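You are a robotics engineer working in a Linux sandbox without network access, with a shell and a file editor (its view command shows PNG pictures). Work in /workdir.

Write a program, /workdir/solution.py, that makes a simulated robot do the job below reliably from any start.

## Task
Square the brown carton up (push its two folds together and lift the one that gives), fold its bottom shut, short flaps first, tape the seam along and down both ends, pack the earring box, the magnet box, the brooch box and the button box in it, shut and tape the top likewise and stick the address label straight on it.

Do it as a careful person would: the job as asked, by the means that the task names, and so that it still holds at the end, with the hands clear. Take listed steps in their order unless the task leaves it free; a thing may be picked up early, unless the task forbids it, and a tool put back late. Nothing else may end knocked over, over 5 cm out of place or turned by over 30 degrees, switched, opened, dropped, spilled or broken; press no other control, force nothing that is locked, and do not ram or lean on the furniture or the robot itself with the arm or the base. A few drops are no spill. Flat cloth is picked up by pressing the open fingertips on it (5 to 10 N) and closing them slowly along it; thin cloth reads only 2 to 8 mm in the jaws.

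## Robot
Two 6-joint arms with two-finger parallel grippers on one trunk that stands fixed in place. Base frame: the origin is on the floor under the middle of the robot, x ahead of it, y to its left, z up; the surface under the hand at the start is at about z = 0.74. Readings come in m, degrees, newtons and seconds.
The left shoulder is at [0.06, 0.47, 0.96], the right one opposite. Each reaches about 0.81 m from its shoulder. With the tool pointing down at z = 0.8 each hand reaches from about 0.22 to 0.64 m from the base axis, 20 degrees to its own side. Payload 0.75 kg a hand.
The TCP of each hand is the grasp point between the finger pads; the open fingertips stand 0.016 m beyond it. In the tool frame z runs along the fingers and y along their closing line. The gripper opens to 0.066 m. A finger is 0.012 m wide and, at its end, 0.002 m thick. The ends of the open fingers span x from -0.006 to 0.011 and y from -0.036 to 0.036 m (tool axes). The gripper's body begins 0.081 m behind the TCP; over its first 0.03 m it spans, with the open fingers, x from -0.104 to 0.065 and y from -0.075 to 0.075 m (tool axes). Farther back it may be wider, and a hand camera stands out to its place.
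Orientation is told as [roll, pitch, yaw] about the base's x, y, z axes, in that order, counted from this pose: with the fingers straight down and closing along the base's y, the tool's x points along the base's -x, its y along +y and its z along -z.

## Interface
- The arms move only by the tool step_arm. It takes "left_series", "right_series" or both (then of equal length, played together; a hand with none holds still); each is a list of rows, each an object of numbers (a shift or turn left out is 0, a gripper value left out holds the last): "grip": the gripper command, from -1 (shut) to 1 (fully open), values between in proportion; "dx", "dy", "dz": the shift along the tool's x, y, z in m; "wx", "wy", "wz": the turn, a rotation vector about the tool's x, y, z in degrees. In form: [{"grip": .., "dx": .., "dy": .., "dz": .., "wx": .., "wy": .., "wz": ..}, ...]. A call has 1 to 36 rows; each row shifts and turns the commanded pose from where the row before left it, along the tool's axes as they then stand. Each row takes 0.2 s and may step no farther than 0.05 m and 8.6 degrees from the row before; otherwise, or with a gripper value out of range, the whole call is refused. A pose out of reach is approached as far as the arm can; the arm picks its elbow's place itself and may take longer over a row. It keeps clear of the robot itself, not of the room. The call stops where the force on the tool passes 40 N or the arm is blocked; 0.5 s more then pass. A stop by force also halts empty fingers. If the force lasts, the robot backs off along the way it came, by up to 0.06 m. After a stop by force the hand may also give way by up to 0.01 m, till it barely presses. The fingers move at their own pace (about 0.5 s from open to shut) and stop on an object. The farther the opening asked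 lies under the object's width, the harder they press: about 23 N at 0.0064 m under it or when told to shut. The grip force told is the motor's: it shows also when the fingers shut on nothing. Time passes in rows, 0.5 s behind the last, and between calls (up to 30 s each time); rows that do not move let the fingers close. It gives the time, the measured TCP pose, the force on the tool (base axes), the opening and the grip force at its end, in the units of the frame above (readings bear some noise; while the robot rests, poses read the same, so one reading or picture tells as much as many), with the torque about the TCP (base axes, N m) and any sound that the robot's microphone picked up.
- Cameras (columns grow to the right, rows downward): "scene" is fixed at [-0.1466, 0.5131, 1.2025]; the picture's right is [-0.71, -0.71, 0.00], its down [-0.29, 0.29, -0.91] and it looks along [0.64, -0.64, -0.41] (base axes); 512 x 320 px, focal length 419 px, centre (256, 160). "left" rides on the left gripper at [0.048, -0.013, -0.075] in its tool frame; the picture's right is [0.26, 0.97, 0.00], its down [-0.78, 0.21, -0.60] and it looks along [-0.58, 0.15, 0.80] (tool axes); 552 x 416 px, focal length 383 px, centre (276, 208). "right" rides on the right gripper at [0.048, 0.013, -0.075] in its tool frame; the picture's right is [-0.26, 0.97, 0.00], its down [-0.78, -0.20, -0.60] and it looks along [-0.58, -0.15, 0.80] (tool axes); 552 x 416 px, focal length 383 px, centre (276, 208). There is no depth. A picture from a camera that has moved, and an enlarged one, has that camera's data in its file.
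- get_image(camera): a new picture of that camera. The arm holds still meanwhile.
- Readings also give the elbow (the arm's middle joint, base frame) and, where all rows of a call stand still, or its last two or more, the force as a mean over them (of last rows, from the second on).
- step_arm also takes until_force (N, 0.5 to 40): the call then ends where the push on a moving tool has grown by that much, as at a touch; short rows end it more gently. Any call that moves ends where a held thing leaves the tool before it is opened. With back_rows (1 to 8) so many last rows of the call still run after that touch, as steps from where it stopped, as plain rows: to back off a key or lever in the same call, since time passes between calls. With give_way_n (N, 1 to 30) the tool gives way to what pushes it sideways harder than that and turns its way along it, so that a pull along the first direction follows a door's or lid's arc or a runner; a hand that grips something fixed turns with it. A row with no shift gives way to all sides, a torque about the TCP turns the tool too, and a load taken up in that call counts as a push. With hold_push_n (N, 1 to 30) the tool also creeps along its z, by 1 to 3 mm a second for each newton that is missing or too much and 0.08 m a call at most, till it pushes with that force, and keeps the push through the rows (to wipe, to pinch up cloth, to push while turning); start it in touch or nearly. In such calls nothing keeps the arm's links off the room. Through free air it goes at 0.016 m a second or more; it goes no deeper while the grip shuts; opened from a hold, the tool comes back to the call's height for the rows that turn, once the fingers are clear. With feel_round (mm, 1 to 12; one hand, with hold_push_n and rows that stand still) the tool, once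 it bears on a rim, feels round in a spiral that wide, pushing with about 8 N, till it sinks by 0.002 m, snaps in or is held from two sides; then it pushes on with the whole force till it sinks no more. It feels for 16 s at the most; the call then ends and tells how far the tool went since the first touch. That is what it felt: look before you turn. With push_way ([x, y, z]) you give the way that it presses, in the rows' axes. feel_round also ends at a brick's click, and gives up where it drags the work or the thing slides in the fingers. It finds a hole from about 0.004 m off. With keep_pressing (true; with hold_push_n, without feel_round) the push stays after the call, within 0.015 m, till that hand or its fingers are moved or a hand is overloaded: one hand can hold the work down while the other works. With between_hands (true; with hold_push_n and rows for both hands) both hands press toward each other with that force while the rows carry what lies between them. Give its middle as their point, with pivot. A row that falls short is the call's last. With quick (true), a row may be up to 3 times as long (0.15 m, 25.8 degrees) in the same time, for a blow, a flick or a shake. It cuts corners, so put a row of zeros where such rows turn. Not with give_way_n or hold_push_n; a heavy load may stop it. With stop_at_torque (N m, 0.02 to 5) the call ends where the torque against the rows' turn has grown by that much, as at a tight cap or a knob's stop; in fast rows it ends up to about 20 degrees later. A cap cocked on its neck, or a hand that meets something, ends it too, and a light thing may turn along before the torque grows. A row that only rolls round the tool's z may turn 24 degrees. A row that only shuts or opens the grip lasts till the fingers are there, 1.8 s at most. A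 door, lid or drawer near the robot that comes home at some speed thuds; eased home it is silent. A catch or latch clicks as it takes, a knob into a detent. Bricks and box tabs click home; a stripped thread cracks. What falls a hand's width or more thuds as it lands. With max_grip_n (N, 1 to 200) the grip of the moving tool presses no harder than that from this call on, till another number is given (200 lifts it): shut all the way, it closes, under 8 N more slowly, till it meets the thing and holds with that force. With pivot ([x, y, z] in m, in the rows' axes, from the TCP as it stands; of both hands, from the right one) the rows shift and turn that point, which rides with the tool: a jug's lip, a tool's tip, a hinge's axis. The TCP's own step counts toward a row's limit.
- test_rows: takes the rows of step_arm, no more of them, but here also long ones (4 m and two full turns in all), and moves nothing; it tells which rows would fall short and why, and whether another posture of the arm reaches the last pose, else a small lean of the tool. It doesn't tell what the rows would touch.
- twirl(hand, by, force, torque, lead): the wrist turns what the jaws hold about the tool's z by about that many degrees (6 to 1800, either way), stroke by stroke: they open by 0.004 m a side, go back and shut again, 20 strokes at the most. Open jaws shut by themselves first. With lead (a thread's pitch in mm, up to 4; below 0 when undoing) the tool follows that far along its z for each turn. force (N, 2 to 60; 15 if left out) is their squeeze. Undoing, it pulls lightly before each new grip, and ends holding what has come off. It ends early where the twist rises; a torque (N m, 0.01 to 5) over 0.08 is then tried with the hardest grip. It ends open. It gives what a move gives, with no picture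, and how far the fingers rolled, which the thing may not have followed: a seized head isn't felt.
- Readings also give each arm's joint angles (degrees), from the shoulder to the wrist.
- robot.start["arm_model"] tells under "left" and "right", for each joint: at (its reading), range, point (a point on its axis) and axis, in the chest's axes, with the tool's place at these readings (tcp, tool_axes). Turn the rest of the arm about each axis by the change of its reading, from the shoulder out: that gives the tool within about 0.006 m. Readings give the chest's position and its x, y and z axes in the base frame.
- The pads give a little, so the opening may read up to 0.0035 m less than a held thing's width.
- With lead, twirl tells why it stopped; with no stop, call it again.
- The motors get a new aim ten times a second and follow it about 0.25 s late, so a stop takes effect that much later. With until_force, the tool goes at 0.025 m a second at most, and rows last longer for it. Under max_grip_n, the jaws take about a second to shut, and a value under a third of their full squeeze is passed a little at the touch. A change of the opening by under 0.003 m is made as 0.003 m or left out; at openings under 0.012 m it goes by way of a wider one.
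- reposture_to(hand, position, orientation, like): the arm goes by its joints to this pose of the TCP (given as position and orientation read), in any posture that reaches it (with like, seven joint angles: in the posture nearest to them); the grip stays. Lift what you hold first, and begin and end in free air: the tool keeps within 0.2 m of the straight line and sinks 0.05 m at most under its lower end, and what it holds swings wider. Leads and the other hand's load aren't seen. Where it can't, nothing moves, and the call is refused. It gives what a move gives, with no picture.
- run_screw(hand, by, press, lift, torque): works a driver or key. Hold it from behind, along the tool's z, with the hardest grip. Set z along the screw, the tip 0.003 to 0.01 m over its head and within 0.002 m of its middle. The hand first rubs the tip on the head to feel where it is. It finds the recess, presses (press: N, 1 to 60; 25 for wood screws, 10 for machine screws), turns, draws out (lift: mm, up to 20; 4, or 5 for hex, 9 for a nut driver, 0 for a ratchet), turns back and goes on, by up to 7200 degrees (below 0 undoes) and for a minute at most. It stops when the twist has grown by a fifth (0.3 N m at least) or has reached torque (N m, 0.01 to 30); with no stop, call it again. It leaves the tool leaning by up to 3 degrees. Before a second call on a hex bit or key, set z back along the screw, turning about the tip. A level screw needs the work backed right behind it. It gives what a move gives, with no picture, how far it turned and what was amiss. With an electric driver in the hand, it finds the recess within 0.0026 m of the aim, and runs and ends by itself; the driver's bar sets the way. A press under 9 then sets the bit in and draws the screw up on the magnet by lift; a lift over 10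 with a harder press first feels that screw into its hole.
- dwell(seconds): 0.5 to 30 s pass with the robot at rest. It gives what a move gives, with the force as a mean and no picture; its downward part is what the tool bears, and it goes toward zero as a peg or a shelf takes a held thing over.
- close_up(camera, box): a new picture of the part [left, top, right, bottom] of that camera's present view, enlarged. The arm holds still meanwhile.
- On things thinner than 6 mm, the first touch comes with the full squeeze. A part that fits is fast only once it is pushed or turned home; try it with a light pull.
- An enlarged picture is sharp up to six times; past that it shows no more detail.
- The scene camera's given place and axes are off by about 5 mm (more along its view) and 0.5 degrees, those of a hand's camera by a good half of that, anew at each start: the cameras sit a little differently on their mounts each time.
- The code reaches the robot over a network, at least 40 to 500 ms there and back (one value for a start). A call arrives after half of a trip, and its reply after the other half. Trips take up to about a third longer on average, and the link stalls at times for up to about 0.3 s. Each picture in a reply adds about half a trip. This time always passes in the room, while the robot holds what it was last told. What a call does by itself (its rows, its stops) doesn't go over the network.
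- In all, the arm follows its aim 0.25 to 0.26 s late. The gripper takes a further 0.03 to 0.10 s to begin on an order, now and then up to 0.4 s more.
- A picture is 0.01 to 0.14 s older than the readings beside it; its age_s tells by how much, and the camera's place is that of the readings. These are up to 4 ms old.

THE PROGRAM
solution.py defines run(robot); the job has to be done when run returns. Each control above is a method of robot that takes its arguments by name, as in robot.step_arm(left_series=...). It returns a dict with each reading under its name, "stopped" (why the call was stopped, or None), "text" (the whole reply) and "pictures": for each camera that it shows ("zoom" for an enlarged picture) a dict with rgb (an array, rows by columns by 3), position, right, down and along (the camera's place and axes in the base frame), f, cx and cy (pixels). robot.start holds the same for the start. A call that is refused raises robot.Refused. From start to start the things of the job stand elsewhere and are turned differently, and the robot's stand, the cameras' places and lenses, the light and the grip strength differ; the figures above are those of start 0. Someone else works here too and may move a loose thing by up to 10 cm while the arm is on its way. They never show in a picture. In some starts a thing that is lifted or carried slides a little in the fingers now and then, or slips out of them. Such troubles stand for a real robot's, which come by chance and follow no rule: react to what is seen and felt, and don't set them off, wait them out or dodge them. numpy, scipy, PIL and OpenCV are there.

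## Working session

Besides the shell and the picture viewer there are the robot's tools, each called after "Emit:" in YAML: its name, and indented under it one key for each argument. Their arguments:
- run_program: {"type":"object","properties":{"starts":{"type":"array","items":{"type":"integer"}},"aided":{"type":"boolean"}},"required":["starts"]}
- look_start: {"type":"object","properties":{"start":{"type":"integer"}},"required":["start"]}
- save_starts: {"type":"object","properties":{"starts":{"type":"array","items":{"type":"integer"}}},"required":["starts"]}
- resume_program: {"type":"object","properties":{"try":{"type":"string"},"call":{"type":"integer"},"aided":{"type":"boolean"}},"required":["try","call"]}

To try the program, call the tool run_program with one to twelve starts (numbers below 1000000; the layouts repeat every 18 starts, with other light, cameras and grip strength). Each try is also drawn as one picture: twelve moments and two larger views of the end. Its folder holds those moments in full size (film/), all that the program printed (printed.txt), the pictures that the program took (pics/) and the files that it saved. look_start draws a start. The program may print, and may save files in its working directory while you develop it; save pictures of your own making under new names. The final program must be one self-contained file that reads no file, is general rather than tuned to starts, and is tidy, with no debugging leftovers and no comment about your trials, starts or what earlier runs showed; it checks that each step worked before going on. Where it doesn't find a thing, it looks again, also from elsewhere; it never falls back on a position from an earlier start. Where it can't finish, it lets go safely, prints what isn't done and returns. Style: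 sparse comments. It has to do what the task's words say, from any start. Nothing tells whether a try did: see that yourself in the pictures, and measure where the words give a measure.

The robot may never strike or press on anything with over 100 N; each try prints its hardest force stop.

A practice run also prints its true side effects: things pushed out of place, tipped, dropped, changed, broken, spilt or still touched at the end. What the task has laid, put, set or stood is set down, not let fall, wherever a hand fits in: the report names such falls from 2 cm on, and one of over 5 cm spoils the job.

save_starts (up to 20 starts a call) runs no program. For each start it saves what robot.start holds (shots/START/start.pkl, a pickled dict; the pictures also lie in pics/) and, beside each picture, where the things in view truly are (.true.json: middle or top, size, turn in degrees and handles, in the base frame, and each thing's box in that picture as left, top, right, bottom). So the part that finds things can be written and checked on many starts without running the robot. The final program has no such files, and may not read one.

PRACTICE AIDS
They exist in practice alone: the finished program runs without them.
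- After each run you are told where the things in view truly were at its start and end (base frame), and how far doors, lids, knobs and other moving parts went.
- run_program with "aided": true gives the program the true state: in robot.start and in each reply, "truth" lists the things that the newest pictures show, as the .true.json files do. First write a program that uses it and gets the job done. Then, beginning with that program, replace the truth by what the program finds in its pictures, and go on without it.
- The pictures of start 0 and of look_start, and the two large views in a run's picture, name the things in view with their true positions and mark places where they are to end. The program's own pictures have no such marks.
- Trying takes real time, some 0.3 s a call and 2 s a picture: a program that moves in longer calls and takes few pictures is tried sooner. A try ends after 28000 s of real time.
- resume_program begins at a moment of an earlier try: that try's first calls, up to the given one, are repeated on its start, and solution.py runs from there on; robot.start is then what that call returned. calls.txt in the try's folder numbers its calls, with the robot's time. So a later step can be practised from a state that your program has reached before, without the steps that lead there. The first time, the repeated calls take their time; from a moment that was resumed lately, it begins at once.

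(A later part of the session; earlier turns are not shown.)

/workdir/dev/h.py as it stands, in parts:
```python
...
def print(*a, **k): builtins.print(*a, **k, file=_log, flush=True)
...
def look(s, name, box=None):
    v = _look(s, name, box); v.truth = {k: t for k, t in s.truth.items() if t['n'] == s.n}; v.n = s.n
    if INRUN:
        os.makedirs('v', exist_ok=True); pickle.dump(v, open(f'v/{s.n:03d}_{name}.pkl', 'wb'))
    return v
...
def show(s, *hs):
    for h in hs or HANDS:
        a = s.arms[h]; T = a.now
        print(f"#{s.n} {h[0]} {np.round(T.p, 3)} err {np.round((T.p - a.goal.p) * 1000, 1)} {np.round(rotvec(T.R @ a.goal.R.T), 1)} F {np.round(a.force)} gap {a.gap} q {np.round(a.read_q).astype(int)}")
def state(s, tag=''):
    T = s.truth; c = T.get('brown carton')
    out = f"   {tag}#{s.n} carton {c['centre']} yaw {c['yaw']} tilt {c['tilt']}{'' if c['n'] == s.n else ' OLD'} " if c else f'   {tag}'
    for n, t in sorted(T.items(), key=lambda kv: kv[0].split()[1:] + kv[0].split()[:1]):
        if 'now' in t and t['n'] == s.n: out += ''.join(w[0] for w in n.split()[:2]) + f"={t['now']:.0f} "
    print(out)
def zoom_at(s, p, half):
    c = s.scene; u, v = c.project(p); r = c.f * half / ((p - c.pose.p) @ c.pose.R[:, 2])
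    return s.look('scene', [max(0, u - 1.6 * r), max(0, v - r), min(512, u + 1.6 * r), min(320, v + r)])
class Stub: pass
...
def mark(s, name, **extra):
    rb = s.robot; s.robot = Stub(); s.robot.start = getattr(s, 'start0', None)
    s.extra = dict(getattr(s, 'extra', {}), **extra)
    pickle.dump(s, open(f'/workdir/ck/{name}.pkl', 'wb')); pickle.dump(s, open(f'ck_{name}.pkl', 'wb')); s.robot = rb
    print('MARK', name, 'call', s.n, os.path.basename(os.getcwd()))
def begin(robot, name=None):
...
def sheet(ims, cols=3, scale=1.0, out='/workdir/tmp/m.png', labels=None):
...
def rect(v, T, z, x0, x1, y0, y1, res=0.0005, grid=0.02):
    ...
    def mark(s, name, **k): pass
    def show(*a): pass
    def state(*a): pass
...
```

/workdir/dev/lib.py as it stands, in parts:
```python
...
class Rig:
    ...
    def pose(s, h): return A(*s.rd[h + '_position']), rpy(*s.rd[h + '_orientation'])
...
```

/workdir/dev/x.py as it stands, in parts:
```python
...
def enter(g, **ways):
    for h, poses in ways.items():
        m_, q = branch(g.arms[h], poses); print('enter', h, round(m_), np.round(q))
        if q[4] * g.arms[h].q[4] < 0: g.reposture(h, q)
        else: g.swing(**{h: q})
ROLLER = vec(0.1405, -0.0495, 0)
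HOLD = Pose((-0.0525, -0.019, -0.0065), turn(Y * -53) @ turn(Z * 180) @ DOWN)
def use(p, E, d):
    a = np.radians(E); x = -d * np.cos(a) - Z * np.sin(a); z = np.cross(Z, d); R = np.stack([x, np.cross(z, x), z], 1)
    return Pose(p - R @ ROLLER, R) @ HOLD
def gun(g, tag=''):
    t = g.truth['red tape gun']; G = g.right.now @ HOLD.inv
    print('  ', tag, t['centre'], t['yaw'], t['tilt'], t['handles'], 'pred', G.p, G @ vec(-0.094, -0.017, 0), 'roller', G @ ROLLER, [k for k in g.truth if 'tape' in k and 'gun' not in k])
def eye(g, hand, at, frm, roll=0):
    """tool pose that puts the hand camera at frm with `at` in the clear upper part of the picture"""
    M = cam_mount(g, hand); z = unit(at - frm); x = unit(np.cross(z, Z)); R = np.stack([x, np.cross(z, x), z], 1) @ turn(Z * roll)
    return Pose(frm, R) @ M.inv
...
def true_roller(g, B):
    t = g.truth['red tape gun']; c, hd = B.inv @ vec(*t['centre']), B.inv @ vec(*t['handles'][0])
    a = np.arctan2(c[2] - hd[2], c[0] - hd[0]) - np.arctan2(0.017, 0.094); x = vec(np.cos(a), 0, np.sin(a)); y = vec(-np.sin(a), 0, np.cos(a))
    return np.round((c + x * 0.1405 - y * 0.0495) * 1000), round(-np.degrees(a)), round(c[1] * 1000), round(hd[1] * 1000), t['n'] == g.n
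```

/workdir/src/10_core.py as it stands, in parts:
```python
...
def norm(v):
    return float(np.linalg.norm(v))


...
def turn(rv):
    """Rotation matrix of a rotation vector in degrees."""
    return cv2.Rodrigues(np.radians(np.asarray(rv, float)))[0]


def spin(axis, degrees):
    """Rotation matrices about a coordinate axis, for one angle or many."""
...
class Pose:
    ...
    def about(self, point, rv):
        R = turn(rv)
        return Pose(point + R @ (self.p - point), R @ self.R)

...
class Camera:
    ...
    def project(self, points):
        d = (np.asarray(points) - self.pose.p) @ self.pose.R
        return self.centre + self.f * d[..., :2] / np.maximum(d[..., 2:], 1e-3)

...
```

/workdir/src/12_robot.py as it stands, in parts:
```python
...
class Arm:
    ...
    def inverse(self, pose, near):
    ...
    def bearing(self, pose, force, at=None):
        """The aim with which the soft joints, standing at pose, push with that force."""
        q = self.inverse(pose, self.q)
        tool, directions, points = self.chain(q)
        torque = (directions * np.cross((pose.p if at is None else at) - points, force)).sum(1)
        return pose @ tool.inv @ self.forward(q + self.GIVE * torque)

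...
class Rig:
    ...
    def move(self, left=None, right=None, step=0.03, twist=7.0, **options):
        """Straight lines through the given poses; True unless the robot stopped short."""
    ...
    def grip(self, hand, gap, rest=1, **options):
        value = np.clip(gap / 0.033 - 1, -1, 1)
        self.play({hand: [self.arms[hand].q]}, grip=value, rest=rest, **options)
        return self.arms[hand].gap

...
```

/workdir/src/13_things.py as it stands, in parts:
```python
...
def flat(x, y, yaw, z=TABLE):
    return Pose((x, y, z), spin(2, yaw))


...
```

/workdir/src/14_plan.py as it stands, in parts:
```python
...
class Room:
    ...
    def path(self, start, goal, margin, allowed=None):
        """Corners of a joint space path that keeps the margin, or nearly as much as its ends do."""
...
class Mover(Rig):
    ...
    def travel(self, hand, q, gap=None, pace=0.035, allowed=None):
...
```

```bash
cd /workdir && cat > solution.py <<'EOF'
import sys; sys.path.insert(0, '/workdir/dev')
from x import *
def run(robot):
    g = begin(robot, 'tape1'); a = g.right
    B = Pose((0.411, -0.1025, 0.916), turn(Z * -43)); u, v = B.R[:, 0], B.R[:, 1]
    e, r = 0.1085, 0.013
    S = [(0.033+0.028*np.cos(t),0.009+0.028*np.sin(t),0.038) for t in np.radians(np.arange(0,360,60))]+[(0.132,-0.04,0.035),(0.098,-0.03,0.033),(-0.135,-0.017,0.02),(-0.1,-0.017,0.02)]
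    a.held = np.array([[*(HOLD.inv @ vec(x, y, 0)), rr] for x, y, rr in S])
    def W(x, z, E, n=(0, 0), force=0):
        T = use(B @ vec(x, -0.008, z), E, -u)
        return a.bearing(T, -force * (B.R @ vec(n[0], 0, n[1])), B @ vec(x, 0, z)) + B.R @ vec(n[0], 0, n[1]) * -force * 0.0007, T
    def go(*args, step=0.008, rest=0, see=False, **k):
        aim, T = W(*args, **k); g.move(right=aim, step=step, twist=4, rest=rest)
        print(f'#{g.n}', np.round(args[:3], 3), args[4:], 'roller', np.round(B.inv @ (a.now @ HOLD.inv @ ROLLER) * 1000), 'dq', np.round(a.q - a.read_q - a.offset, 1), a.gap)
        if see: g.look('scene'); print('      true', true_roller(g, B), B.inv @ vec(*g.truth['brown carton']['centre']))
    g.move(left=[g.left.goal + Z * 0.06, g.left.goal + vec(0.0, 0.2, 0.08)], step=0.02)
    for x in (0.0, -0.03, -0.06, -0.09): go(x, r, np.interp(x, (-0.1, 0.03), (42, 80)), (0, 1), 7)
    opts = []
    for p in ((0.0, 0.04), (0.02, 0.04), (0.02, 0.05)):
      for az in (-105, -110, -115):
        for lean in (60,):
            R = turn(Z * az) @ turn(Y * -lean) @ DOWN @ turn(Z * -90); S = Pose(B @ vec(*p, 0) - R @ vec(0.003, 0, 0.016), R)
            opts.append((0, {'left': [S + Z * 0.03, S]}, (S, p, az, lean)))
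    S, p, az, lean = g.enter(opts, 'hold', gap=0.0, touch=['carton']); print(p, az, lean)
    g.move(left=g.left.bearing(S, -Z * 18), step=0.008, rest=1); show(g, 'left')
    mark(g, 'tape2'); g.look('left')
    go(-e, r, 40, (0, 1), 6); go(-e - r - 0.006, 0.012, 38, step=0.005); go(-e - r - 0.004, -0.008, 38, step=0.005, see=True)
    go(-e - r, -0.012, 38, (-1, 0), 7, rest=1, see=True)
    for z in (-0.03, -0.045, -0.06): go(-e - r, z, 38, (-1, 0), 7, see=z < -0.05)
    mark(g, 'tape3')
    for E in (46, 54, 62, 70): go(-e - r, -0.06, E, (-1, 0), 4, rest=1)
    go(-e - 0.05, -0.05, 62, see=True); g.move(left=[g.left.goal + Z * 0.06, g.left.goal + vec(0, 0.2, 0.1)]); go(-e - 0.03, 0.04, 65, step=0.02); go(0.0, 0.07, 80, step=0.03); go(0.1, 0.07, 80, step=0.03); g.move(right=a.goal + vec(-0.1, -0.25, 0))
    zoom_at(g, B @ vec(-0.06, 0, 0), 0.1); state(g); gun(g)
    G = Pose((0.496, -0.439, 0.772), turn(Z * 8)); T = G @ HOLD; T = T.about(T.p, Z * 3)
    q = a.inverse(T + Z * 0.08, vec(0, 0, 0, 160, 30, 0))
    g.travel('right', q, pace=0.022, allowed=lambda R: (R @ HOLD.R.T)[..., 2, 2] > -0.15)
    T0 = G @ Pose((-0.050, -0.017, -0.005), turn(Y * -44) @ turn(Z * 180) @ DOWN); T0 = T0.about(T0.p, Z * 3)
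    g.move(right=[T + Z * 0.02, T0], step=0.006, rest=2); g.look('right'); gun(g)
    g.grip('right', 0.05, rest=2); a.weight = 0; a.held = np.zeros((0, 4)); g.move(right=T0 + Z * 0.08, step=0.015); g.look('right'); gun(g)
    mark(g, 'taped')
    for h, at, frm in (('right', B @ vec(0.09, 0, -0.02), B @ vec(0.25, -0.05, 0.1)), ('left', B @ vec(-0.09, 0, -0.02), B @ vec(-0.22, 0.05, 0.13))):
        g.enter([(0, {h: [eye(g, h, at, frm, roll)]}, None) for roll in range(0, 360, 30)], 'look'); g.look(h)
EOF
dev/dry
```

```text
#228 [-0.09   0.013 44.923] (7,) roller [-95. -12.  -6.] dq [ 0. -0. -0. -0.  0. -0.] 0.0218
(0.02, 0.05) -105 60
#233 [-0.108  0.013 40.   ] (6,) roller [-113.  -11.   -3.] dq [ 0. -0. -0. -0.  0. -0.] 0.0218
#234 [-0.128  0.012 38.   ] () roller [-128.   -8.   12.] dq [ 0. -0. -0. -0.  0. -0.] 0.0218
#235 [-0.126 -0.008 38.   ] () roller [-126.   -8.   -8.] dq [ 0. -0. -0. -0.  0. -0.] 0.0218
      true (array([33., -1., 10.]), 78, -1, 1, False) [-0.0023 -0.0767 -0.052 ]
#237 [-0.122 -0.012 38.   ] (7,) roller [-100.   -8.   -7.] dq [ 0. -0. -0. -0.  0. -0.] 0.0218
      true (array([33., -1., 10.]), 78, -1, 1, False) [-0.0023 -0.0767 -0.052 ]
#239 [-0.122 -0.03  38.   ] (7,) roller [-100.   -9.  -25.] dq [ 0. -0. -0. -0.  0. -0.] 0.0218
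#240 [-0.122 -0.045 38.   ] (7,) roller [-100.   -9.  -40.] dq [ 0. -0. -0. -0.  0. -0.] 0.0218
#241 [-0.122 -0.06  38.   ] (7,) roller [-100.   -9.  -55.] dq [ 0. -0. -0. -0.  0. -0.] 0.0218
      true (array([33., -1., 10.]), 78, -1, 1, False) [-0.0023 -0.0767 -0.052 ]
#243 [-0.122 -0.06  46.   ] (4,) roller [-108.   -8.  -58.] dq [ 0. -0. -0. -0.  0. -0.] 0.0218
#244 [-0.122 -0.06  54.   ] (4,) roller [-107.   -8.  -58.] dq [ 0. -0. -0. -0.  0. -0.] 0.0218
#245 [-0.122 -0.06  62.   ] (4,) roller [-106.   -8.  -59.] dq [ 0. -0. -0. -0.  0. -0.] 0.0218
#246 [-0.122 -0.06  70.   ] (4,) roller [-105.   -8.  -59.] dq [ 0. -0. -0. -0. -0. -0.] 0.0218
#247 [-0.158 -0.05  62.   ] () roller [-158.   -8.  -50.] dq [ 0. -0. -0. -0.  0. -0.] 0.0218
      true (array([33., -1., 10.]), 78, -1, 1, False) [-0.0023 -0.0767 -0.052 ]
#250 [-0.138  0.04  65.   ] () roller [-138.   -8.   40.] dq [ 0. -0. -0. -0.  0. -0.] 0.0218
#251 [ 0.    0.07 80.  ] () roller [-0. -8. 70.] dq [ 0.  0. -0.  0.  0.  0.] 0.0218
#252 [ 0.1   0.07 80.  ] () roller [100.  -8.  70.] dq [ 0. -0. -0.  0.  0.  0.] 0.0218
    [0.449, -0.139, 1.074] -50.0 89 [[0.424, -0.113, 1.162]] pred [ 0.3965 -0.4432  1.133 ] [ 0.3723 -0.4206  1.2226] roller [ 0.3787 -0.4266  0.986 ] []
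    [0.449, -0.139, 1.074] -50.0 89 [[0.424, -0.113, 1.162]] pred [ 0.4971 -0.4341  0.7652] [ 0.4092 -0.4685  0.7799] roller [ 0.6428 -0.4562  0.7432] []
    [0.449, -0.139, 1.074] -50.0 89 [[0.424, -0.113, 1.162]] pred [ 0.4971 -0.4341  0.8452] [ 0.4092 -0.4685  0.8599] roller [ 0.6428 -0.4562  0.8232] []
dry ok
```

Emit:
resume_program:
  try: "048_start1"
  call: 223
  aided: true

```text
start 1: the program ran to its end; ended at 546 s after 42 calls; force stops 0; side effects: none; picture: runs/049_start1/film.png
truly, at the start (base frame, m): brown carton middle [0.426, -0.021, 0.742], turned -97.0 degrees; earring box middle [0.309, 0.33, 0.753], turned -161.0 degrees; brown carton inside top [0.384, -0.016, 0.818], turned -97.0 degrees; magnet box middle [0.36, 0.175, 0.755], turned -72.0 degrees; brooch box middle [0.467, 0.209, 0.752], turned 169.0 degrees; button box middle [0.445, 0.319, 0.754], turned 4.0 degrees; address label middle [0.567, 0.21, 0.815], turned -76.0 degrees; brown carton front bottom flap middle [0.34, -0.011, 0.742], turned to 0.0 degrees (shut 90.0, open 0.0); brown carton left bottom flap middle [0.348, 0.018, 0.748], turned to 0.0 degrees (shut 90.0, open 0.0); brown carton back bottom flap middle [0.323, -0.16, 0.751], turned to 0.0 degrees (shut 90.0, open 0.0); brown carton left wall middle [0.43, 0.009, 0.748], turned to 2.0 degrees (shut 90.0, open 0.0); brown carton back wall middle [0.409, -0.17, 0.751], turned to 178.0 degrees (shut 90.0, open 0.0); brown carton left top flap middle [0.511, -0.001, 0.748], turned to 0.0 degrees (shut 90.0, open 0.0); brown carton front top flap middle [0.512, -0.031, 0.742], turned to 0.0 degrees (shut 90.0, open 0.0); brown carton back top flap middle [0.495, -0.18, 0.751], turned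 to 0.0 degrees (shut 90.0, open 0.0); carton leaflet middle [0.684, -0.096, 0.873], turned -101.0 degrees
truly, at the end (base frame, m): brown carton middle [0.475, -0.044, 0.864], turned -10.0 degrees; earring box middle [0.309, 0.33, 0.753], turned -161.0 degrees; brown carton inside top [0.489, 0.032, 0.906], turned -10.0 degrees; magnet box middle [0.36, 0.175, 0.755], turned -72.0 degrees; brooch box middle [0.467, 0.209, 0.752], turned 169.0 degrees; button box middle [0.445, 0.319, 0.754], turned 4.0 degrees; address label middle [0.567, 0.21, 0.815], turned -76.0 degrees; brown carton left bottom flap middle [0.424, 0.042, 0.904], turned to 96.5 degrees (shut 90.0, open 0.0); brown carton left wall middle [0.387, 0.05, 0.864], turned to 87.4 degrees (shut 90.0, open 0.0); brown carton front bottom flap middle [0.482, -0.006, 0.912], turned to 90.1 degrees (shut 90.0, open 0.0); brown carton back bottom flap middle [0.502, 0.069, 0.912], turned to 90.4 degrees (shut 90.0, open 0.0); brown carton left top flap middle [0.388, 0.05, 0.782], turned to 1.2 degrees (shut 90.0, open 0.0); brown carton back wall middle [0.509, 0.106, 0.864], turned to 92.6 degrees (shut 90.0, open 0.0); brown carton right bottom flap middle [0.56, 0.02, 0.905], turned to 95.0 degrees (shut 90.0, open 0.0); carton leaflet middle [0.693, -0.086, 0.873], turned -99.0 degrees; brown carton front top flap middle [0.476, -0.043, 0.778], turned to 1.4 degrees (shut 90.0, open 0.0)
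truly, parts that move: brown carton front bottom flap turns from 90 (shut) to 0 (open) degrees: 0 at the start, 0 to 90.2 on the way, 90.1 at the end; brown carton left bottom flap turns from 90 (shut) to 0 (open) degrees: 0 at the start, 0 to 97.2 on the way, 96.5 at the end; brown carton back bottom flap turns from 90 (shut) to 0 (open) degrees: 0 at the start, 0 to 90.5 on the way, 90.4 at the end; brown carton left wall turns from 90 (shut) to 0 (open) degrees: 2 at the start, 2 to 87.4 on the way, 87.4 at the end; brown carton back wall turns from 90 (shut) to 0 (open) degrees: 178 at the start, 92.6 to 178 on the way, 92.6 at the end; brown carton left top flap turns from 90 (shut) to 0 (open) degrees: 0 at the start, 0 to 1.3 on the way, 1.2 at the end; brown carton front top flap turns from 90 (shut) to 0 (open) degrees: 0 at the start, 0 to 1.4 on the way, 1.4 at the end; brown carton back top flap turns from 90 (shut) to 0 (open) degrees: 0 at the start, -1.2 to 0.7 on the way, 0.7 at the end
```

```bash
cd /workdir && cat runs/049_start1/log.txt | cut -c1-200; dev/su -c 3 -s 0.8 -6
```

```text
   TEXT 225 ['heard: rip']
#225 [ 0.     0.013 71.231] (7,) roller [ 3. -7. 12.] dq [0.  1.  0.8 0.8 0.1 0.6] 0.0218
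   TEXT 226 ['heard: rip']
#226 [-0.03   0.013 62.462] (7,) roller [-26.  -7.  12.] dq [ 0.1  0.6  1.4  0.9 -0.4  1.8] 0.0218
   TEXT 227 ['heard: rip']
#227 [-0.06   0.013 53.692] (7,) roller [-56.  -7.  11.] dq [0.2 0.9 0.6 1.1 0.1 2. ] 0.0218
   TEXT 228 ['heard: rip']
#228 [-0.09   0.013 44.923] (7,) roller [-88.  -8.  11.] dq [0.  1.1 0.  1.4 0.  1.6] 0.0218
   TEXT 230 ['heard: rip']
(0.02, 0.05) -105 60
#231 l [ 0.465 -0.068  0.926] err [ 3.2 -8.2 46.8] [-4.7 -1.2  0.3] F [ 7. -1. 23.] gap 0.0 q [-38  58  40 -65  66  -6]
MARK tape2 call 231 049_start1
#233 [-0.108  0.013 40.   ] (6,) roller [-114.   -9.    3.] dq [-0.2  0.5  0.2  0.3  0.1  0.7] 0.0218
#234 [-0.128  0.012 38.   ] () roller [-129.   -9.   14.] dq [-0.1  0.3  0.4 -0.2 -0.2 -0. ] 0.0218
#235 [-0.126 -0.008 38.   ] () roller [-127.   -9.  -13.] dq [-0.2 -0.5 -0.  -0.1  0.   0. ] 0.0218
      true (array([-130.,   -4.,  -15.]), 37, -4, -1, True) [-0.0023 -0.0767 -0.052 ]
   TEXT 237 ['heard: rip']
#237 [-0.122 -0.012 38.   ] (7,) roller [-111.  -10.  -16.] dq [-0.9 -0.4 -0.4 -0.6  0.5 -0.8] 0.0218
      true (array([-119.,   -3.,  -24.]), 38, -3, 1, True) [-0.0023 -0.0767 -0.052 ]
#239 [-0.122 -0.03  38.   ] (7,) roller [-110.   -9.  -31.] dq [-0.7 -0.  -0.3 -0.5  0.5 -1.4] 0.0218
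#240 [-0.122 -0.045 38.   ] (7,) roller [-110.  -10.  -42.] dq [-0.7  0.4 -0.  -0.5  0.2 -0.9] 0.0218
#241 [-0.122 -0.06  38.   ] (7,) roller [-110.  -10.  -55.] dq [-0.7  0.9 -0.3 -0.6  0.3 -1.1] 0.0218
      true (array([-120.,   -4.,  -63.]), 40, -4, -1, True) [-0.0023 -0.0767 -0.052 ]
MARK tape3 call 242 049_start1
#243 [-0.122 -0.06  46.   ] (4,) roller [-109.   -9.  -62.] dq [-0.3 -0.6 -0.2  0.3  0.1 -0.4] 0.0218
#244 [-0.122 -0.06  54.   ] (4,) roller [-116.   -8.  -62.] dq [-0.9 -0.6  0.2  0.2  0.1 -0.7] 0.0218
#245 [-0.122 -0.06  62.   ] (4,) roller [-124.   -7.  -57.] dq [-1.4  0.1  0.4 -0.2  0.3 -1. ] 0.0218
#246 [-0.122 -0.06  70.   ] (4,) roller [-130.   -5.  -51.] dq [-1.7  0.4  0.9 -0.5  0.3 -1.5] 0.0218
#247 [-0.158 -0.05  62.   ] () roller [-160.   -8.  -46.] dq [-0.   0.4  0.2 -0.3 -0.1  0.3] 0.0218
      true (array([-170.,   -4.,  -50.]), 64, -4, -1, True) [-0.0023 -0.0767 -0.052 ]
   TEXT 249 ['heard: snap']
#250 [-0.138  0.04  65.   ] () roller [-137.   -7.   32.] dq [ 0.  -0.9 -0.2  0.2  0.3  0.2] 0.0218
#251 [ 0.    0.07 80.  ] () roller [-1. -6. 67.] dq [-0.4 -1.   0.9  0.5 -0.4 -0.2] 0.0218
#252 [ 0.1   0.07 80.  ] () roller [99. -7. 76.] dq [-0.   0.1  1.  -0.2 -0.5  0.1] 0.0218
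   #254 carton [0.475, -0.044, 0.864] yaw -10.0 tilt 90 bb=90 fb=90 lb=96 bt=1 lt=1 bw=93 lw=87 rw=87 
    [0.401, -0.434, 1.135] -54.0 88 [[0.38, -0.412, 1.226]] pred [ 0.399  -0.442   1.1368] [ 0.3744 -0.4192  1.2263] roller [ 0.3815 -0.4261  0.9897] []
    [0.502, -0.432, 0.772] 11.0 2 [[0.414, -0.468, 0.776]] pred [ 0.5003 -0.4346  0.7709] [ 0.4123 -0.4693  0.7841] roller [ 0.6464 -0.4562  0.7515] []
    [0.502, -0.435, 0.769] 12.0 0 [[0.414, -0.472, 0.769]] pred [ 0.4975 -0.4338  0.8429] [ 0.4095 -0.4677  0.8582] roller [ 0.6429 -0.4567  0.8201] []
MARK taped call 261 049_start1
[232, 236, 238, 242, 248, 254, 258, 261, 263, 265]
```

View /workdir/runs/049_start1/film.png

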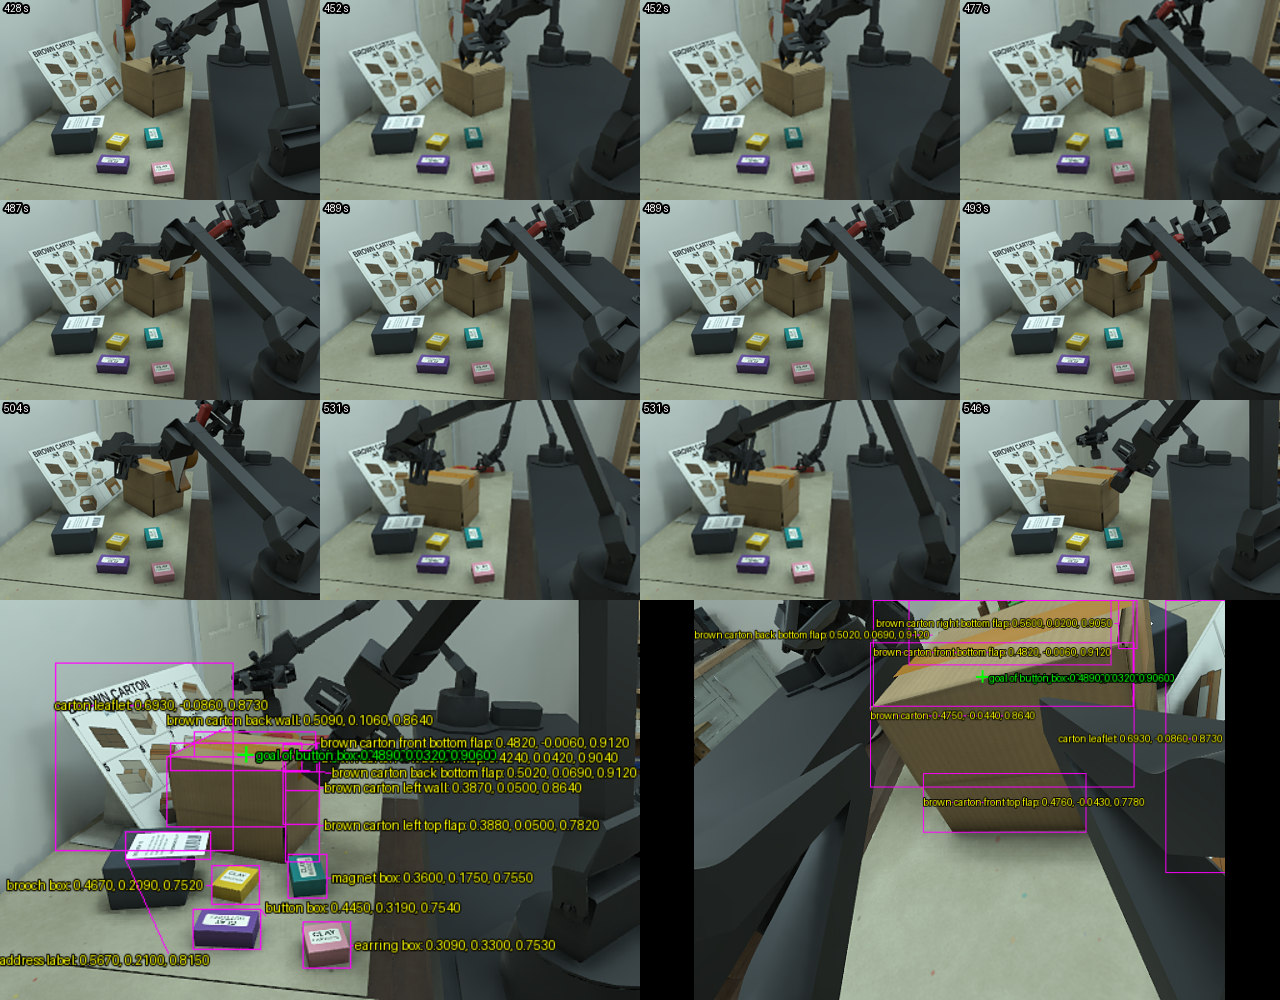

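```bash
cd /workdir && dev/su -c 2 -s 1.1 242 254 263 265
```

```text
[232, 236, 238, 242, 248, 254, 258, 261, 263, 265]
```

View /workdir/tmp/m.png

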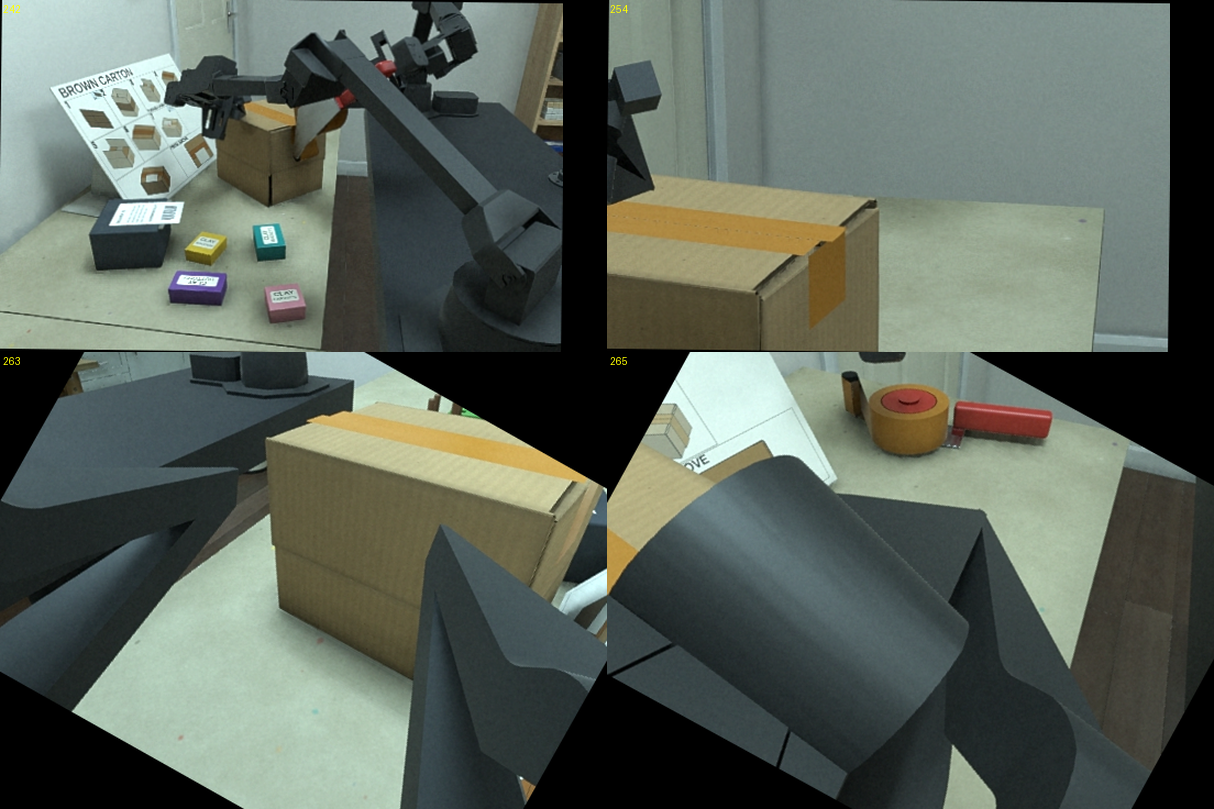

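```bash
cd /workdir && cat > tmp/a.py <<'EOF'
import sys; sys.path.insert(0,'/workdir/dev')
from h import *
g=begin(None,'cal_1'); V=g.extra['views']
t=json.load(open('/workdir/shots/1/pics/000_scene.true.json')) if os.path.exists('/workdir/shots/1/pics/000_scene.true.json') else None
print(os.listdir('/workdir/shots/1/pics'))
F=flat(0.585,-0.077,-11)@Pose(0*Z,spin(1,36))
T=F@Pose(0*Z,np.stack([-Y,Z,-X],1))
best=[]
for i,v in enumerate(V):
    P=T@np.array([[-0.2,0.02,0],[0.2,0.02,0],[0.2,0.3,0],[-0.2,0.3,0],[0,0.15,0]]); uv=v.project(P)
    ok=((uv>0)&(uv<v.size)).all(1).sum(); best.append((ok,-norm(v.pose.p-P[4]),i))
best.sort(reverse=True); print(best[:4])
sheet([rect(V[i],T,0,-0.22,0.22,0,0.33,0.0007,0) for _,_,i in best[:2]],2)
EOF
python3 tmp/a.py
```

```text
['000_scene.png', '000_left.json', '000_left.png', '000_scene.json', '000_scene.true.json', '000_right.true.json', '000_right.png', '000_left.true.json', '000_right.json']
[(np.int64(5), -0.5245405306964026, 13), (np.int64(5), -0.5284595237531224, 19), (np.int64(5), -0.5938866704239529, 2), (np.int64(5), -0.6449680291998163, 20)]
```

View /workdir/tmp/m.png

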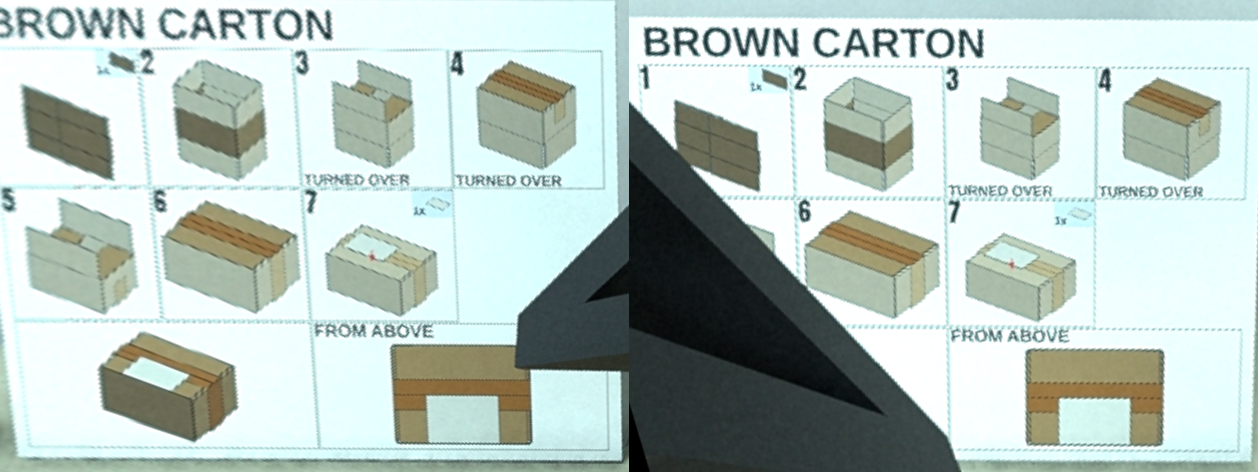

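```bash
cd /workdir
cat > solution.py <<'EOF'
import sys; sys.path.insert(0, '/workdir/dev')
from x import *
def run(robot):
    g = begin(robot, 'tape3'); a = g.right
    B = Pose((0.411, -0.1025, 0.916), turn(Z * -43)); u, v = B.R[:, 0], B.R[:, 1]
    e, r = 0.1085, 0.013
    def W(x, z, E, n=(0, 0), force=0):
        T = use(B @ vec(x, -0.008, z), E, -u)
        return a.bearing(T, -force * (B.R @ vec(n[0], 0, n[1])), B @ vec(x, 0, z)) + B.R @ vec(n[0], 0, n[1]) * -force * 0.0007, T
    def go(*args, step=0.008, rest=0, see=False, **k):
        aim, T = W(*args, **k); g.move(right=aim, step=step, twist=4, rest=rest)
        print(f'#{g.n}', np.round(args[:3], 3), args[4:], 'roller', np.round(B.inv @ (a.now @ HOLD.inv @ ROLLER) * 1000), 'dq', np.round(a.q - a.read_q - a.offset, 1), a.gap)
        if see: g.look('scene'); print('      true', true_roller(g, B), B.inv @ vec(*g.truth['brown carton']['centre']))
    for x, z, E in ((0, -0.062, 46), (0.004, -0.066, 54), (0.006, -0.074, 58), (0.006, -0.082, 58), (0.006, -0.09, 58), (0.01, -0.09, 66)): go(-e - r - x, z, E, (-1, 0), 6, rest=1)
    zoom_at(g, B @ vec(-0.11, 0, -0.04), 0.06)
    go(-e - 0.04, -0.06, 60); go(-e - 0.04, -0.02, 60); zoom_at(g, B @ vec(-0.11, 0, -0.04), 0.06)
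    g.move(left=[g.left.now + Z * 0.04, g.left.now + vec(0, 0.2, 0.1)])
    go(-e - 0.04, 0.02, 65); go(-e - 0.04, 0.05, 65); go(-e - 0.04, 0.08, 70); zoom_at(g, B @ vec(-0.11, 0, -0.02), 0.08); go(0.0, 0.07, 80, step=0.03); go(0.1, 0.07, 80, step=0.03); g.move(right=a.goal + vec(-0.1, -0.25, 0))
    zoom_at(g, B @ vec(-0.11, 0, -0.04), 0.06); state(g); gun(g)
    G = Pose((0.496, -0.439, 0.772), turn(Z * 8)); T = G @ HOLD; T = T.about(T.p, Z * 3)
    q = a.inverse(T + Z * 0.08, vec(0, 0, 0, 160, 30, 0))
    g.travel('right', q, pace=0.022, allowed=lambda R: (R @ HOLD.R.T)[..., 2, 2] > -0.15)
    T0 = G @ Pose((-0.050, -0.017, -0.005), turn(Y * -44) @ turn(Z * 180) @ DOWN); T0 = T0.about(T0.p, Z * 3)
    g.move(right=[T + Z * 0.02, T0], step=0.006, rest=2); g.look('right'); gun(g)
    g.grip('right', 0.05, rest=2); a.weight = 0; a.held = np.zeros((0, 4)); g.move(right=T0 + Z * 0.08, step=0.015); g.look('right'); gun(g)
    g.enter([(0, {'right': [eye(g, 'right', B @ vec(0.1, 0, -0.02), B @ vec(0.25, -0.05, 0.1), roll)]}, None) for roll in range(0, 360, 30)], 'look'); g.look('right')
    mark(g, 'taped')
EOF
dev/dry 1 4
```

```text
    [0.265, 0.028, 0.981] -46.0 88 [[0.207, 0.087, 1.028]] pred [ 0.3965 -0.4432  1.133 ] [ 0.3723 -0.4206  1.2226] roller [ 0.3787 -0.4266  0.986 ] []
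    [0.265, 0.028, 0.981] -46.0 88 [[0.207, 0.087, 1.028]] pred [ 0.4971 -0.4341  0.7652] [ 0.4092 -0.4685  0.7799] roller [ 0.6428 -0.4562  0.7432] []
    [0.265, 0.028, 0.981] -46.0 88 [[0.207, 0.087, 1.028]] pred [ 0.4971 -0.4341  0.8452] [ 0.4092 -0.4685  0.8599] roller [ 0.6428 -0.4562  0.8232] []
dry ok
```

Emit:
resume_program:
  try: "049_start1"
  call: 242
  aided: true

```text
start 1: the program ran to its end; ended at 552 s after 28 calls; force stops 0; side effects: none; picture: runs/050_start1/film.png
truly, at the start (base frame, m): brown carton middle [0.426, -0.021, 0.742], turned -97.0 degrees; earring box middle [0.309, 0.33, 0.753], turned -161.0 degrees; brown carton inside top [0.384, -0.016, 0.818], turned -97.0 degrees; magnet box middle [0.36, 0.175, 0.755], turned -72.0 degrees; brooch box middle [0.467, 0.209, 0.752], turned 169.0 degrees; button box middle [0.445, 0.319, 0.754], turned 4.0 degrees; address label middle [0.567, 0.21, 0.815], turned -76.0 degrees; brown carton front bottom flap middle [0.34, -0.011, 0.742], turned to 0.0 degrees (shut 90.0, open 0.0); brown carton left bottom flap middle [0.348, 0.018, 0.748], turned to 0.0 degrees (shut 90.0, open 0.0); brown carton back bottom flap middle [0.323, -0.16, 0.751], turned to 0.0 degrees (shut 90.0, open 0.0); brown carton left wall middle [0.43, 0.009, 0.748], turned to 2.0 degrees (shut 90.0, open 0.0); brown carton back wall middle [0.409, -0.17, 0.751], turned to 178.0 degrees (shut 90.0, open 0.0); brown carton left top flap middle [0.511, -0.001, 0.748], turned to 0.0 degrees (shut 90.0, open 0.0); brown carton front top flap middle [0.512, -0.031, 0.742], turned to 0.0 degrees (shut 90.0, open 0.0); brown carton back top flap middle [0.495, -0.18, 0.751], turned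 to 0.0 degrees (shut 90.0, open 0.0); carton leaflet middle [0.684, -0.096, 0.873], turned -101.0 degrees
truly, at the end (base frame, m): brown carton middle [0.39, -0.107, 0.864], turned -55.0 degrees; earring box middle [0.309, 0.33, 0.753], turned -161.0 degrees; brown carton inside top [0.452, -0.063, 0.906], turned -55.0 degrees; magnet box middle [0.36, 0.175, 0.755], turned -72.0 degrees; brooch box middle [0.467, 0.209, 0.752], turned 169.0 degrees; button box middle [0.445, 0.319, 0.754], turned 4.0 degrees; address label middle [0.567, 0.21, 0.815], turned -76.0 degrees; brown carton right wall middle [0.516, -0.153, 0.864], turned to 87.5 degrees (shut 90.0, open 0.0); brown carton right bottom flap middle [0.495, -0.121, 0.905], turned to 94.9 degrees (shut 90.0, open 0.0); brown carton front bottom flap middle [0.421, -0.085, 0.912], turned to 90.1 degrees (shut 90.0, open 0.0); brown carton left bottom flap middle [0.414, -0.01, 0.904], turned to 96.6 degrees (shut 90.0, open 0.0); brown carton back bottom flap middle [0.488, -0.046, 0.912], turned to 90.4 degrees (shut 90.0, open 0.0); brown carton right top flap middle [0.515, -0.153, 0.782], turned to 0.0 degrees (shut 90.0, open 0.0); brown carton left wall middle [0.393, 0.022, 0.864], turned to 87.5 degrees (shut 90.0, open 0.0); brown carton back wall middle [0.519, -0.024, 0.864], turned to 92.5 degrees (shut 90.0, open 0.0); carton leaflet middle [0.693, -0.086, 0.873], turned -99.0 degrees
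truly, parts that move: brown carton front bottom flap turns from 90 (shut) to 0 (open) degrees: 0 at the start, 0 to 90.2 on the way, 90.1 at the end; brown carton left bottom flap turns from 90 (shut) to 0 (open) degrees: 0 at the start, 0 to 97.2 on the way, 96.6 at the end; brown carton back bottom flap turns from 90 (shut) to 0 (open) degrees: 0 at the start, 0 to 90.5 on the way, 90.4 at the end; brown carton left wall turns from 90 (shut) to 0 (open) degrees: 2 at the start, 2 to 87.5 on the way, 87.5 at the end; brown carton back wall turns from 90 (shut) to 0 (open) degrees: 178 at the start, 92.5 to 178 on the way, 92.5 at the end; brown carton left top flap turns from 90 (shut) to 0 (open) degrees: 0 at the start, 0 to 1.3 on the way, 1 at the end; brown carton front top flap turns from 90 (shut) to 0 (open) degrees: 0 at the start, 0 to 1.1 on the way, 1.1 at the end; brown carton back top flap turns from 90 (shut) to 0 (open) degrees: 0 at the start, -1.2 to 0.8 on the way, 0.8 at the end
```

```bash
cd /workdir && cat runs/050_start1/log.txt | cut -c1-200; dev/su -c 3 -s 0.8 -7
```

```text
#243 [-0.122 -0.062 46.   ] (6,) roller [-109.  -10.  -65.] dq [-0.6 -0.5 -0.1 -0.3  0.3 -0.9] 0.0218
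#244 [-0.126 -0.066 54.   ] (6,) roller [-116.   -8.  -64.] dq [-1.3 -0.4  0.3  0.3  0.1 -1. ] 0.0218
#245 [-0.128 -0.074 58.   ] (6,) roller [-123.   -5.  -67.] dq [-1.6  0.4  0.4  0.2  0.5 -0.8] 0.0222
#246 [-0.128 -0.082 58.   ] (6,) roller [-126.   -4.  -71.] dq [-1.5  0.7  0.8 -0.2  0.7 -0.3] 0.0222
#247 [-0.128 -0.09  58.   ] (6,) roller [-129.   -2.  -76.] dq [-1.8  1.   0.7  0.1  0.9 -0.5] 0.0222
#248 [-0.132 -0.09  66.   ] (6,) roller [-143.   -2.  -75.] dq [-2.6  1.2  0.9 -0.1  1.  -1.6] 0.0222
#250 [-0.148 -0.06  60.   ] () roller [-148.   -9.  -57.] dq [-0.1  0.5 -0.2  0.  -0.2  0.1] 0.0222
#251 [-0.148 -0.02  60.   ] () roller [-150.   -8.  -18.] dq [-0.2  0.3 -0.1  0.1  0.  -0.3] 0.0222
   TEXT 253 ['heard: snap']
#254 [-0.148  0.02  65.   ] () roller [-149.   -9.   13.] dq [-0.2 -0.7 -0.3  0.2  0.1  0. ] 0.0222
#255 [-0.148  0.05  65.   ] () roller [-149.   -9.   53.] dq [-0.1  0.4 -0.1 -0.   0.   0. ] 0.0222
#256 [-0.148  0.08  70.   ] () roller [-149.   -8.   83.] dq [-0.2  0.7 -0.6  0.3  0.4 -0.3] 0.0222
#258 [ 0.    0.07 80.  ] () roller [-1. -6. 67.] dq [-0.1 -0.9  0.8  0.2 -0.3 -0.2] 0.0222
#259 [ 0.1   0.07 80.  ] () roller [100.  -8.  74.] dq [ 0.1  0.2  0.4 -0.  -0.2  0.1] 0.0222
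   #261 carton [0.39, -0.107, 0.864] yaw -55.0 tilt 90 bb=90 fb=90 lb=97 bt=1 lt=1 bw=92 lw=88 
    [0.401, -0.434, 1.136] -57.0 88 [[0.381, -0.411, 1.226]] pred [ 0.3995 -0.4416  1.1359] [ 0.3751 -0.4184  1.2253] roller [ 0.382  -0.4261  0.9887] []
    [0.502, -0.433, 0.774] 11.0 3 [[0.414, -0.469, 0.778]] pred [ 0.501  -0.4353  0.7731] [ 0.4129 -0.4701  0.7856] roller [ 0.6473 -0.4568  0.755 ] []
    [0.502, -0.436, 0.769] 13.0 0 [[0.415, -0.473, 0.769]] pred [ 0.4962 -0.4342  0.8437] [ 0.4085 -0.4689  0.8588] roller [ 0.6418 -0.4559  0.8208] []
MARK taped call 270 050_start1
[249, 252, 257, 261, 265, 268, 270]
```

View /workdir/tmp/m.png

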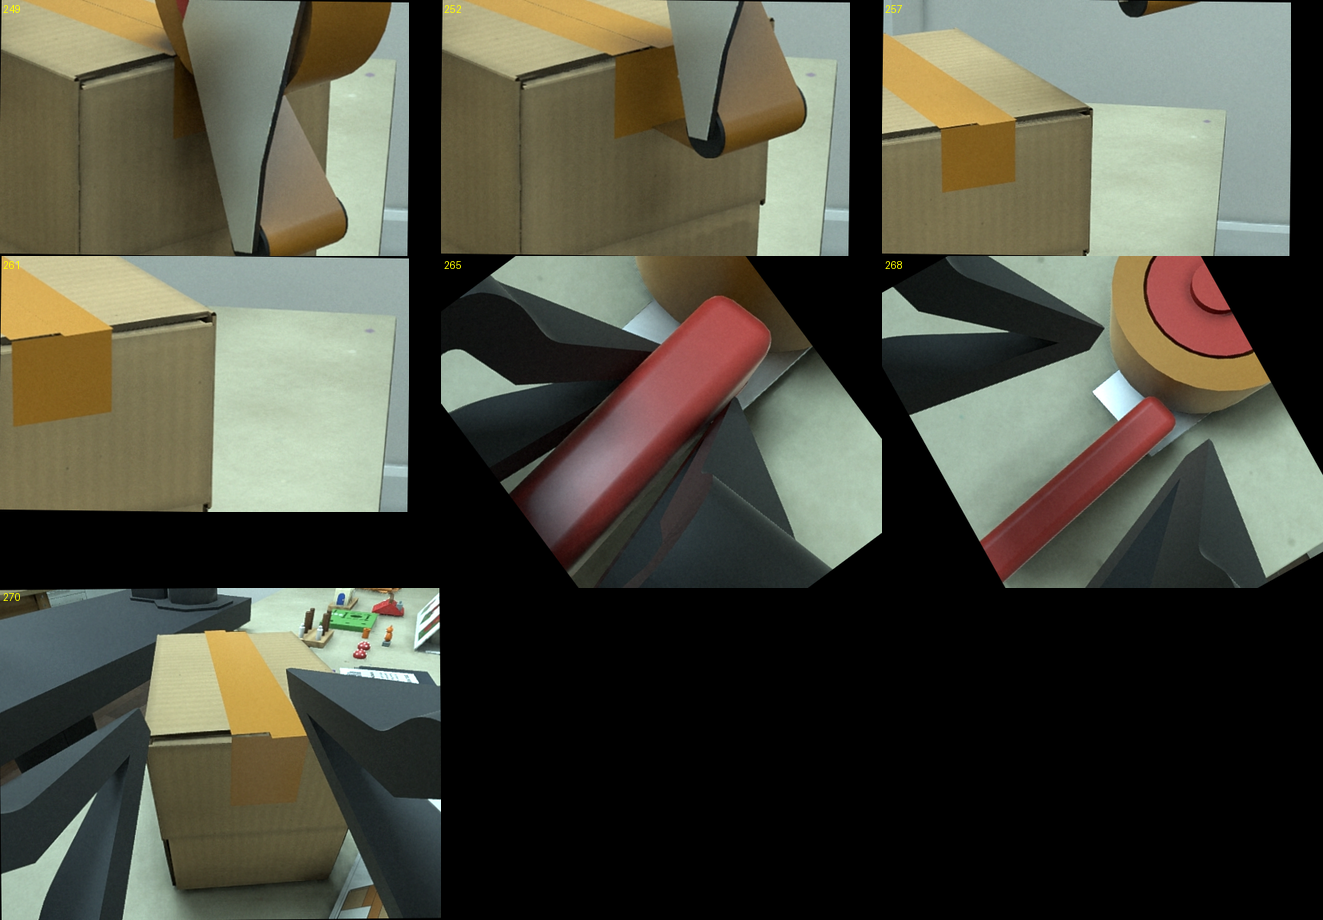

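```bash
cd /workdir && ls runs/050_start1/film; sed -n '248,256p' runs/050_start1/calls.txt | cut -c1-250; python3 - <<'EOF'
import sys; sys.path.insert(0,'/workdir/dev')
from h import *
fs=sorted(glob.glob('/workdir/runs/050_start1/film/*'))
sheet([cv2.imread(f)[...,::-1].copy() for f in fs[1:7]],3,0.85,labels=[os.path.basename(f) for f in fs[1:7]])
EOF
```

```text
00_447s.png
01_447s.png
02_477s.png
03_477s.png
04_493s.png
05_493s.png
06_520s.png
07_520s.png
08_551s.png
09_551s.png
10_552s.png
11_552s.png
248 502.9 s step_arm
249 503.3 s close_up
250 505.9 s step_arm
251 507.7 s step_arm
252 508.0 s close_up
253 511.2 s step_arm
254 513.5 s step_arm
255 515.1 s step_arm
256 516.9 s step_arm
```

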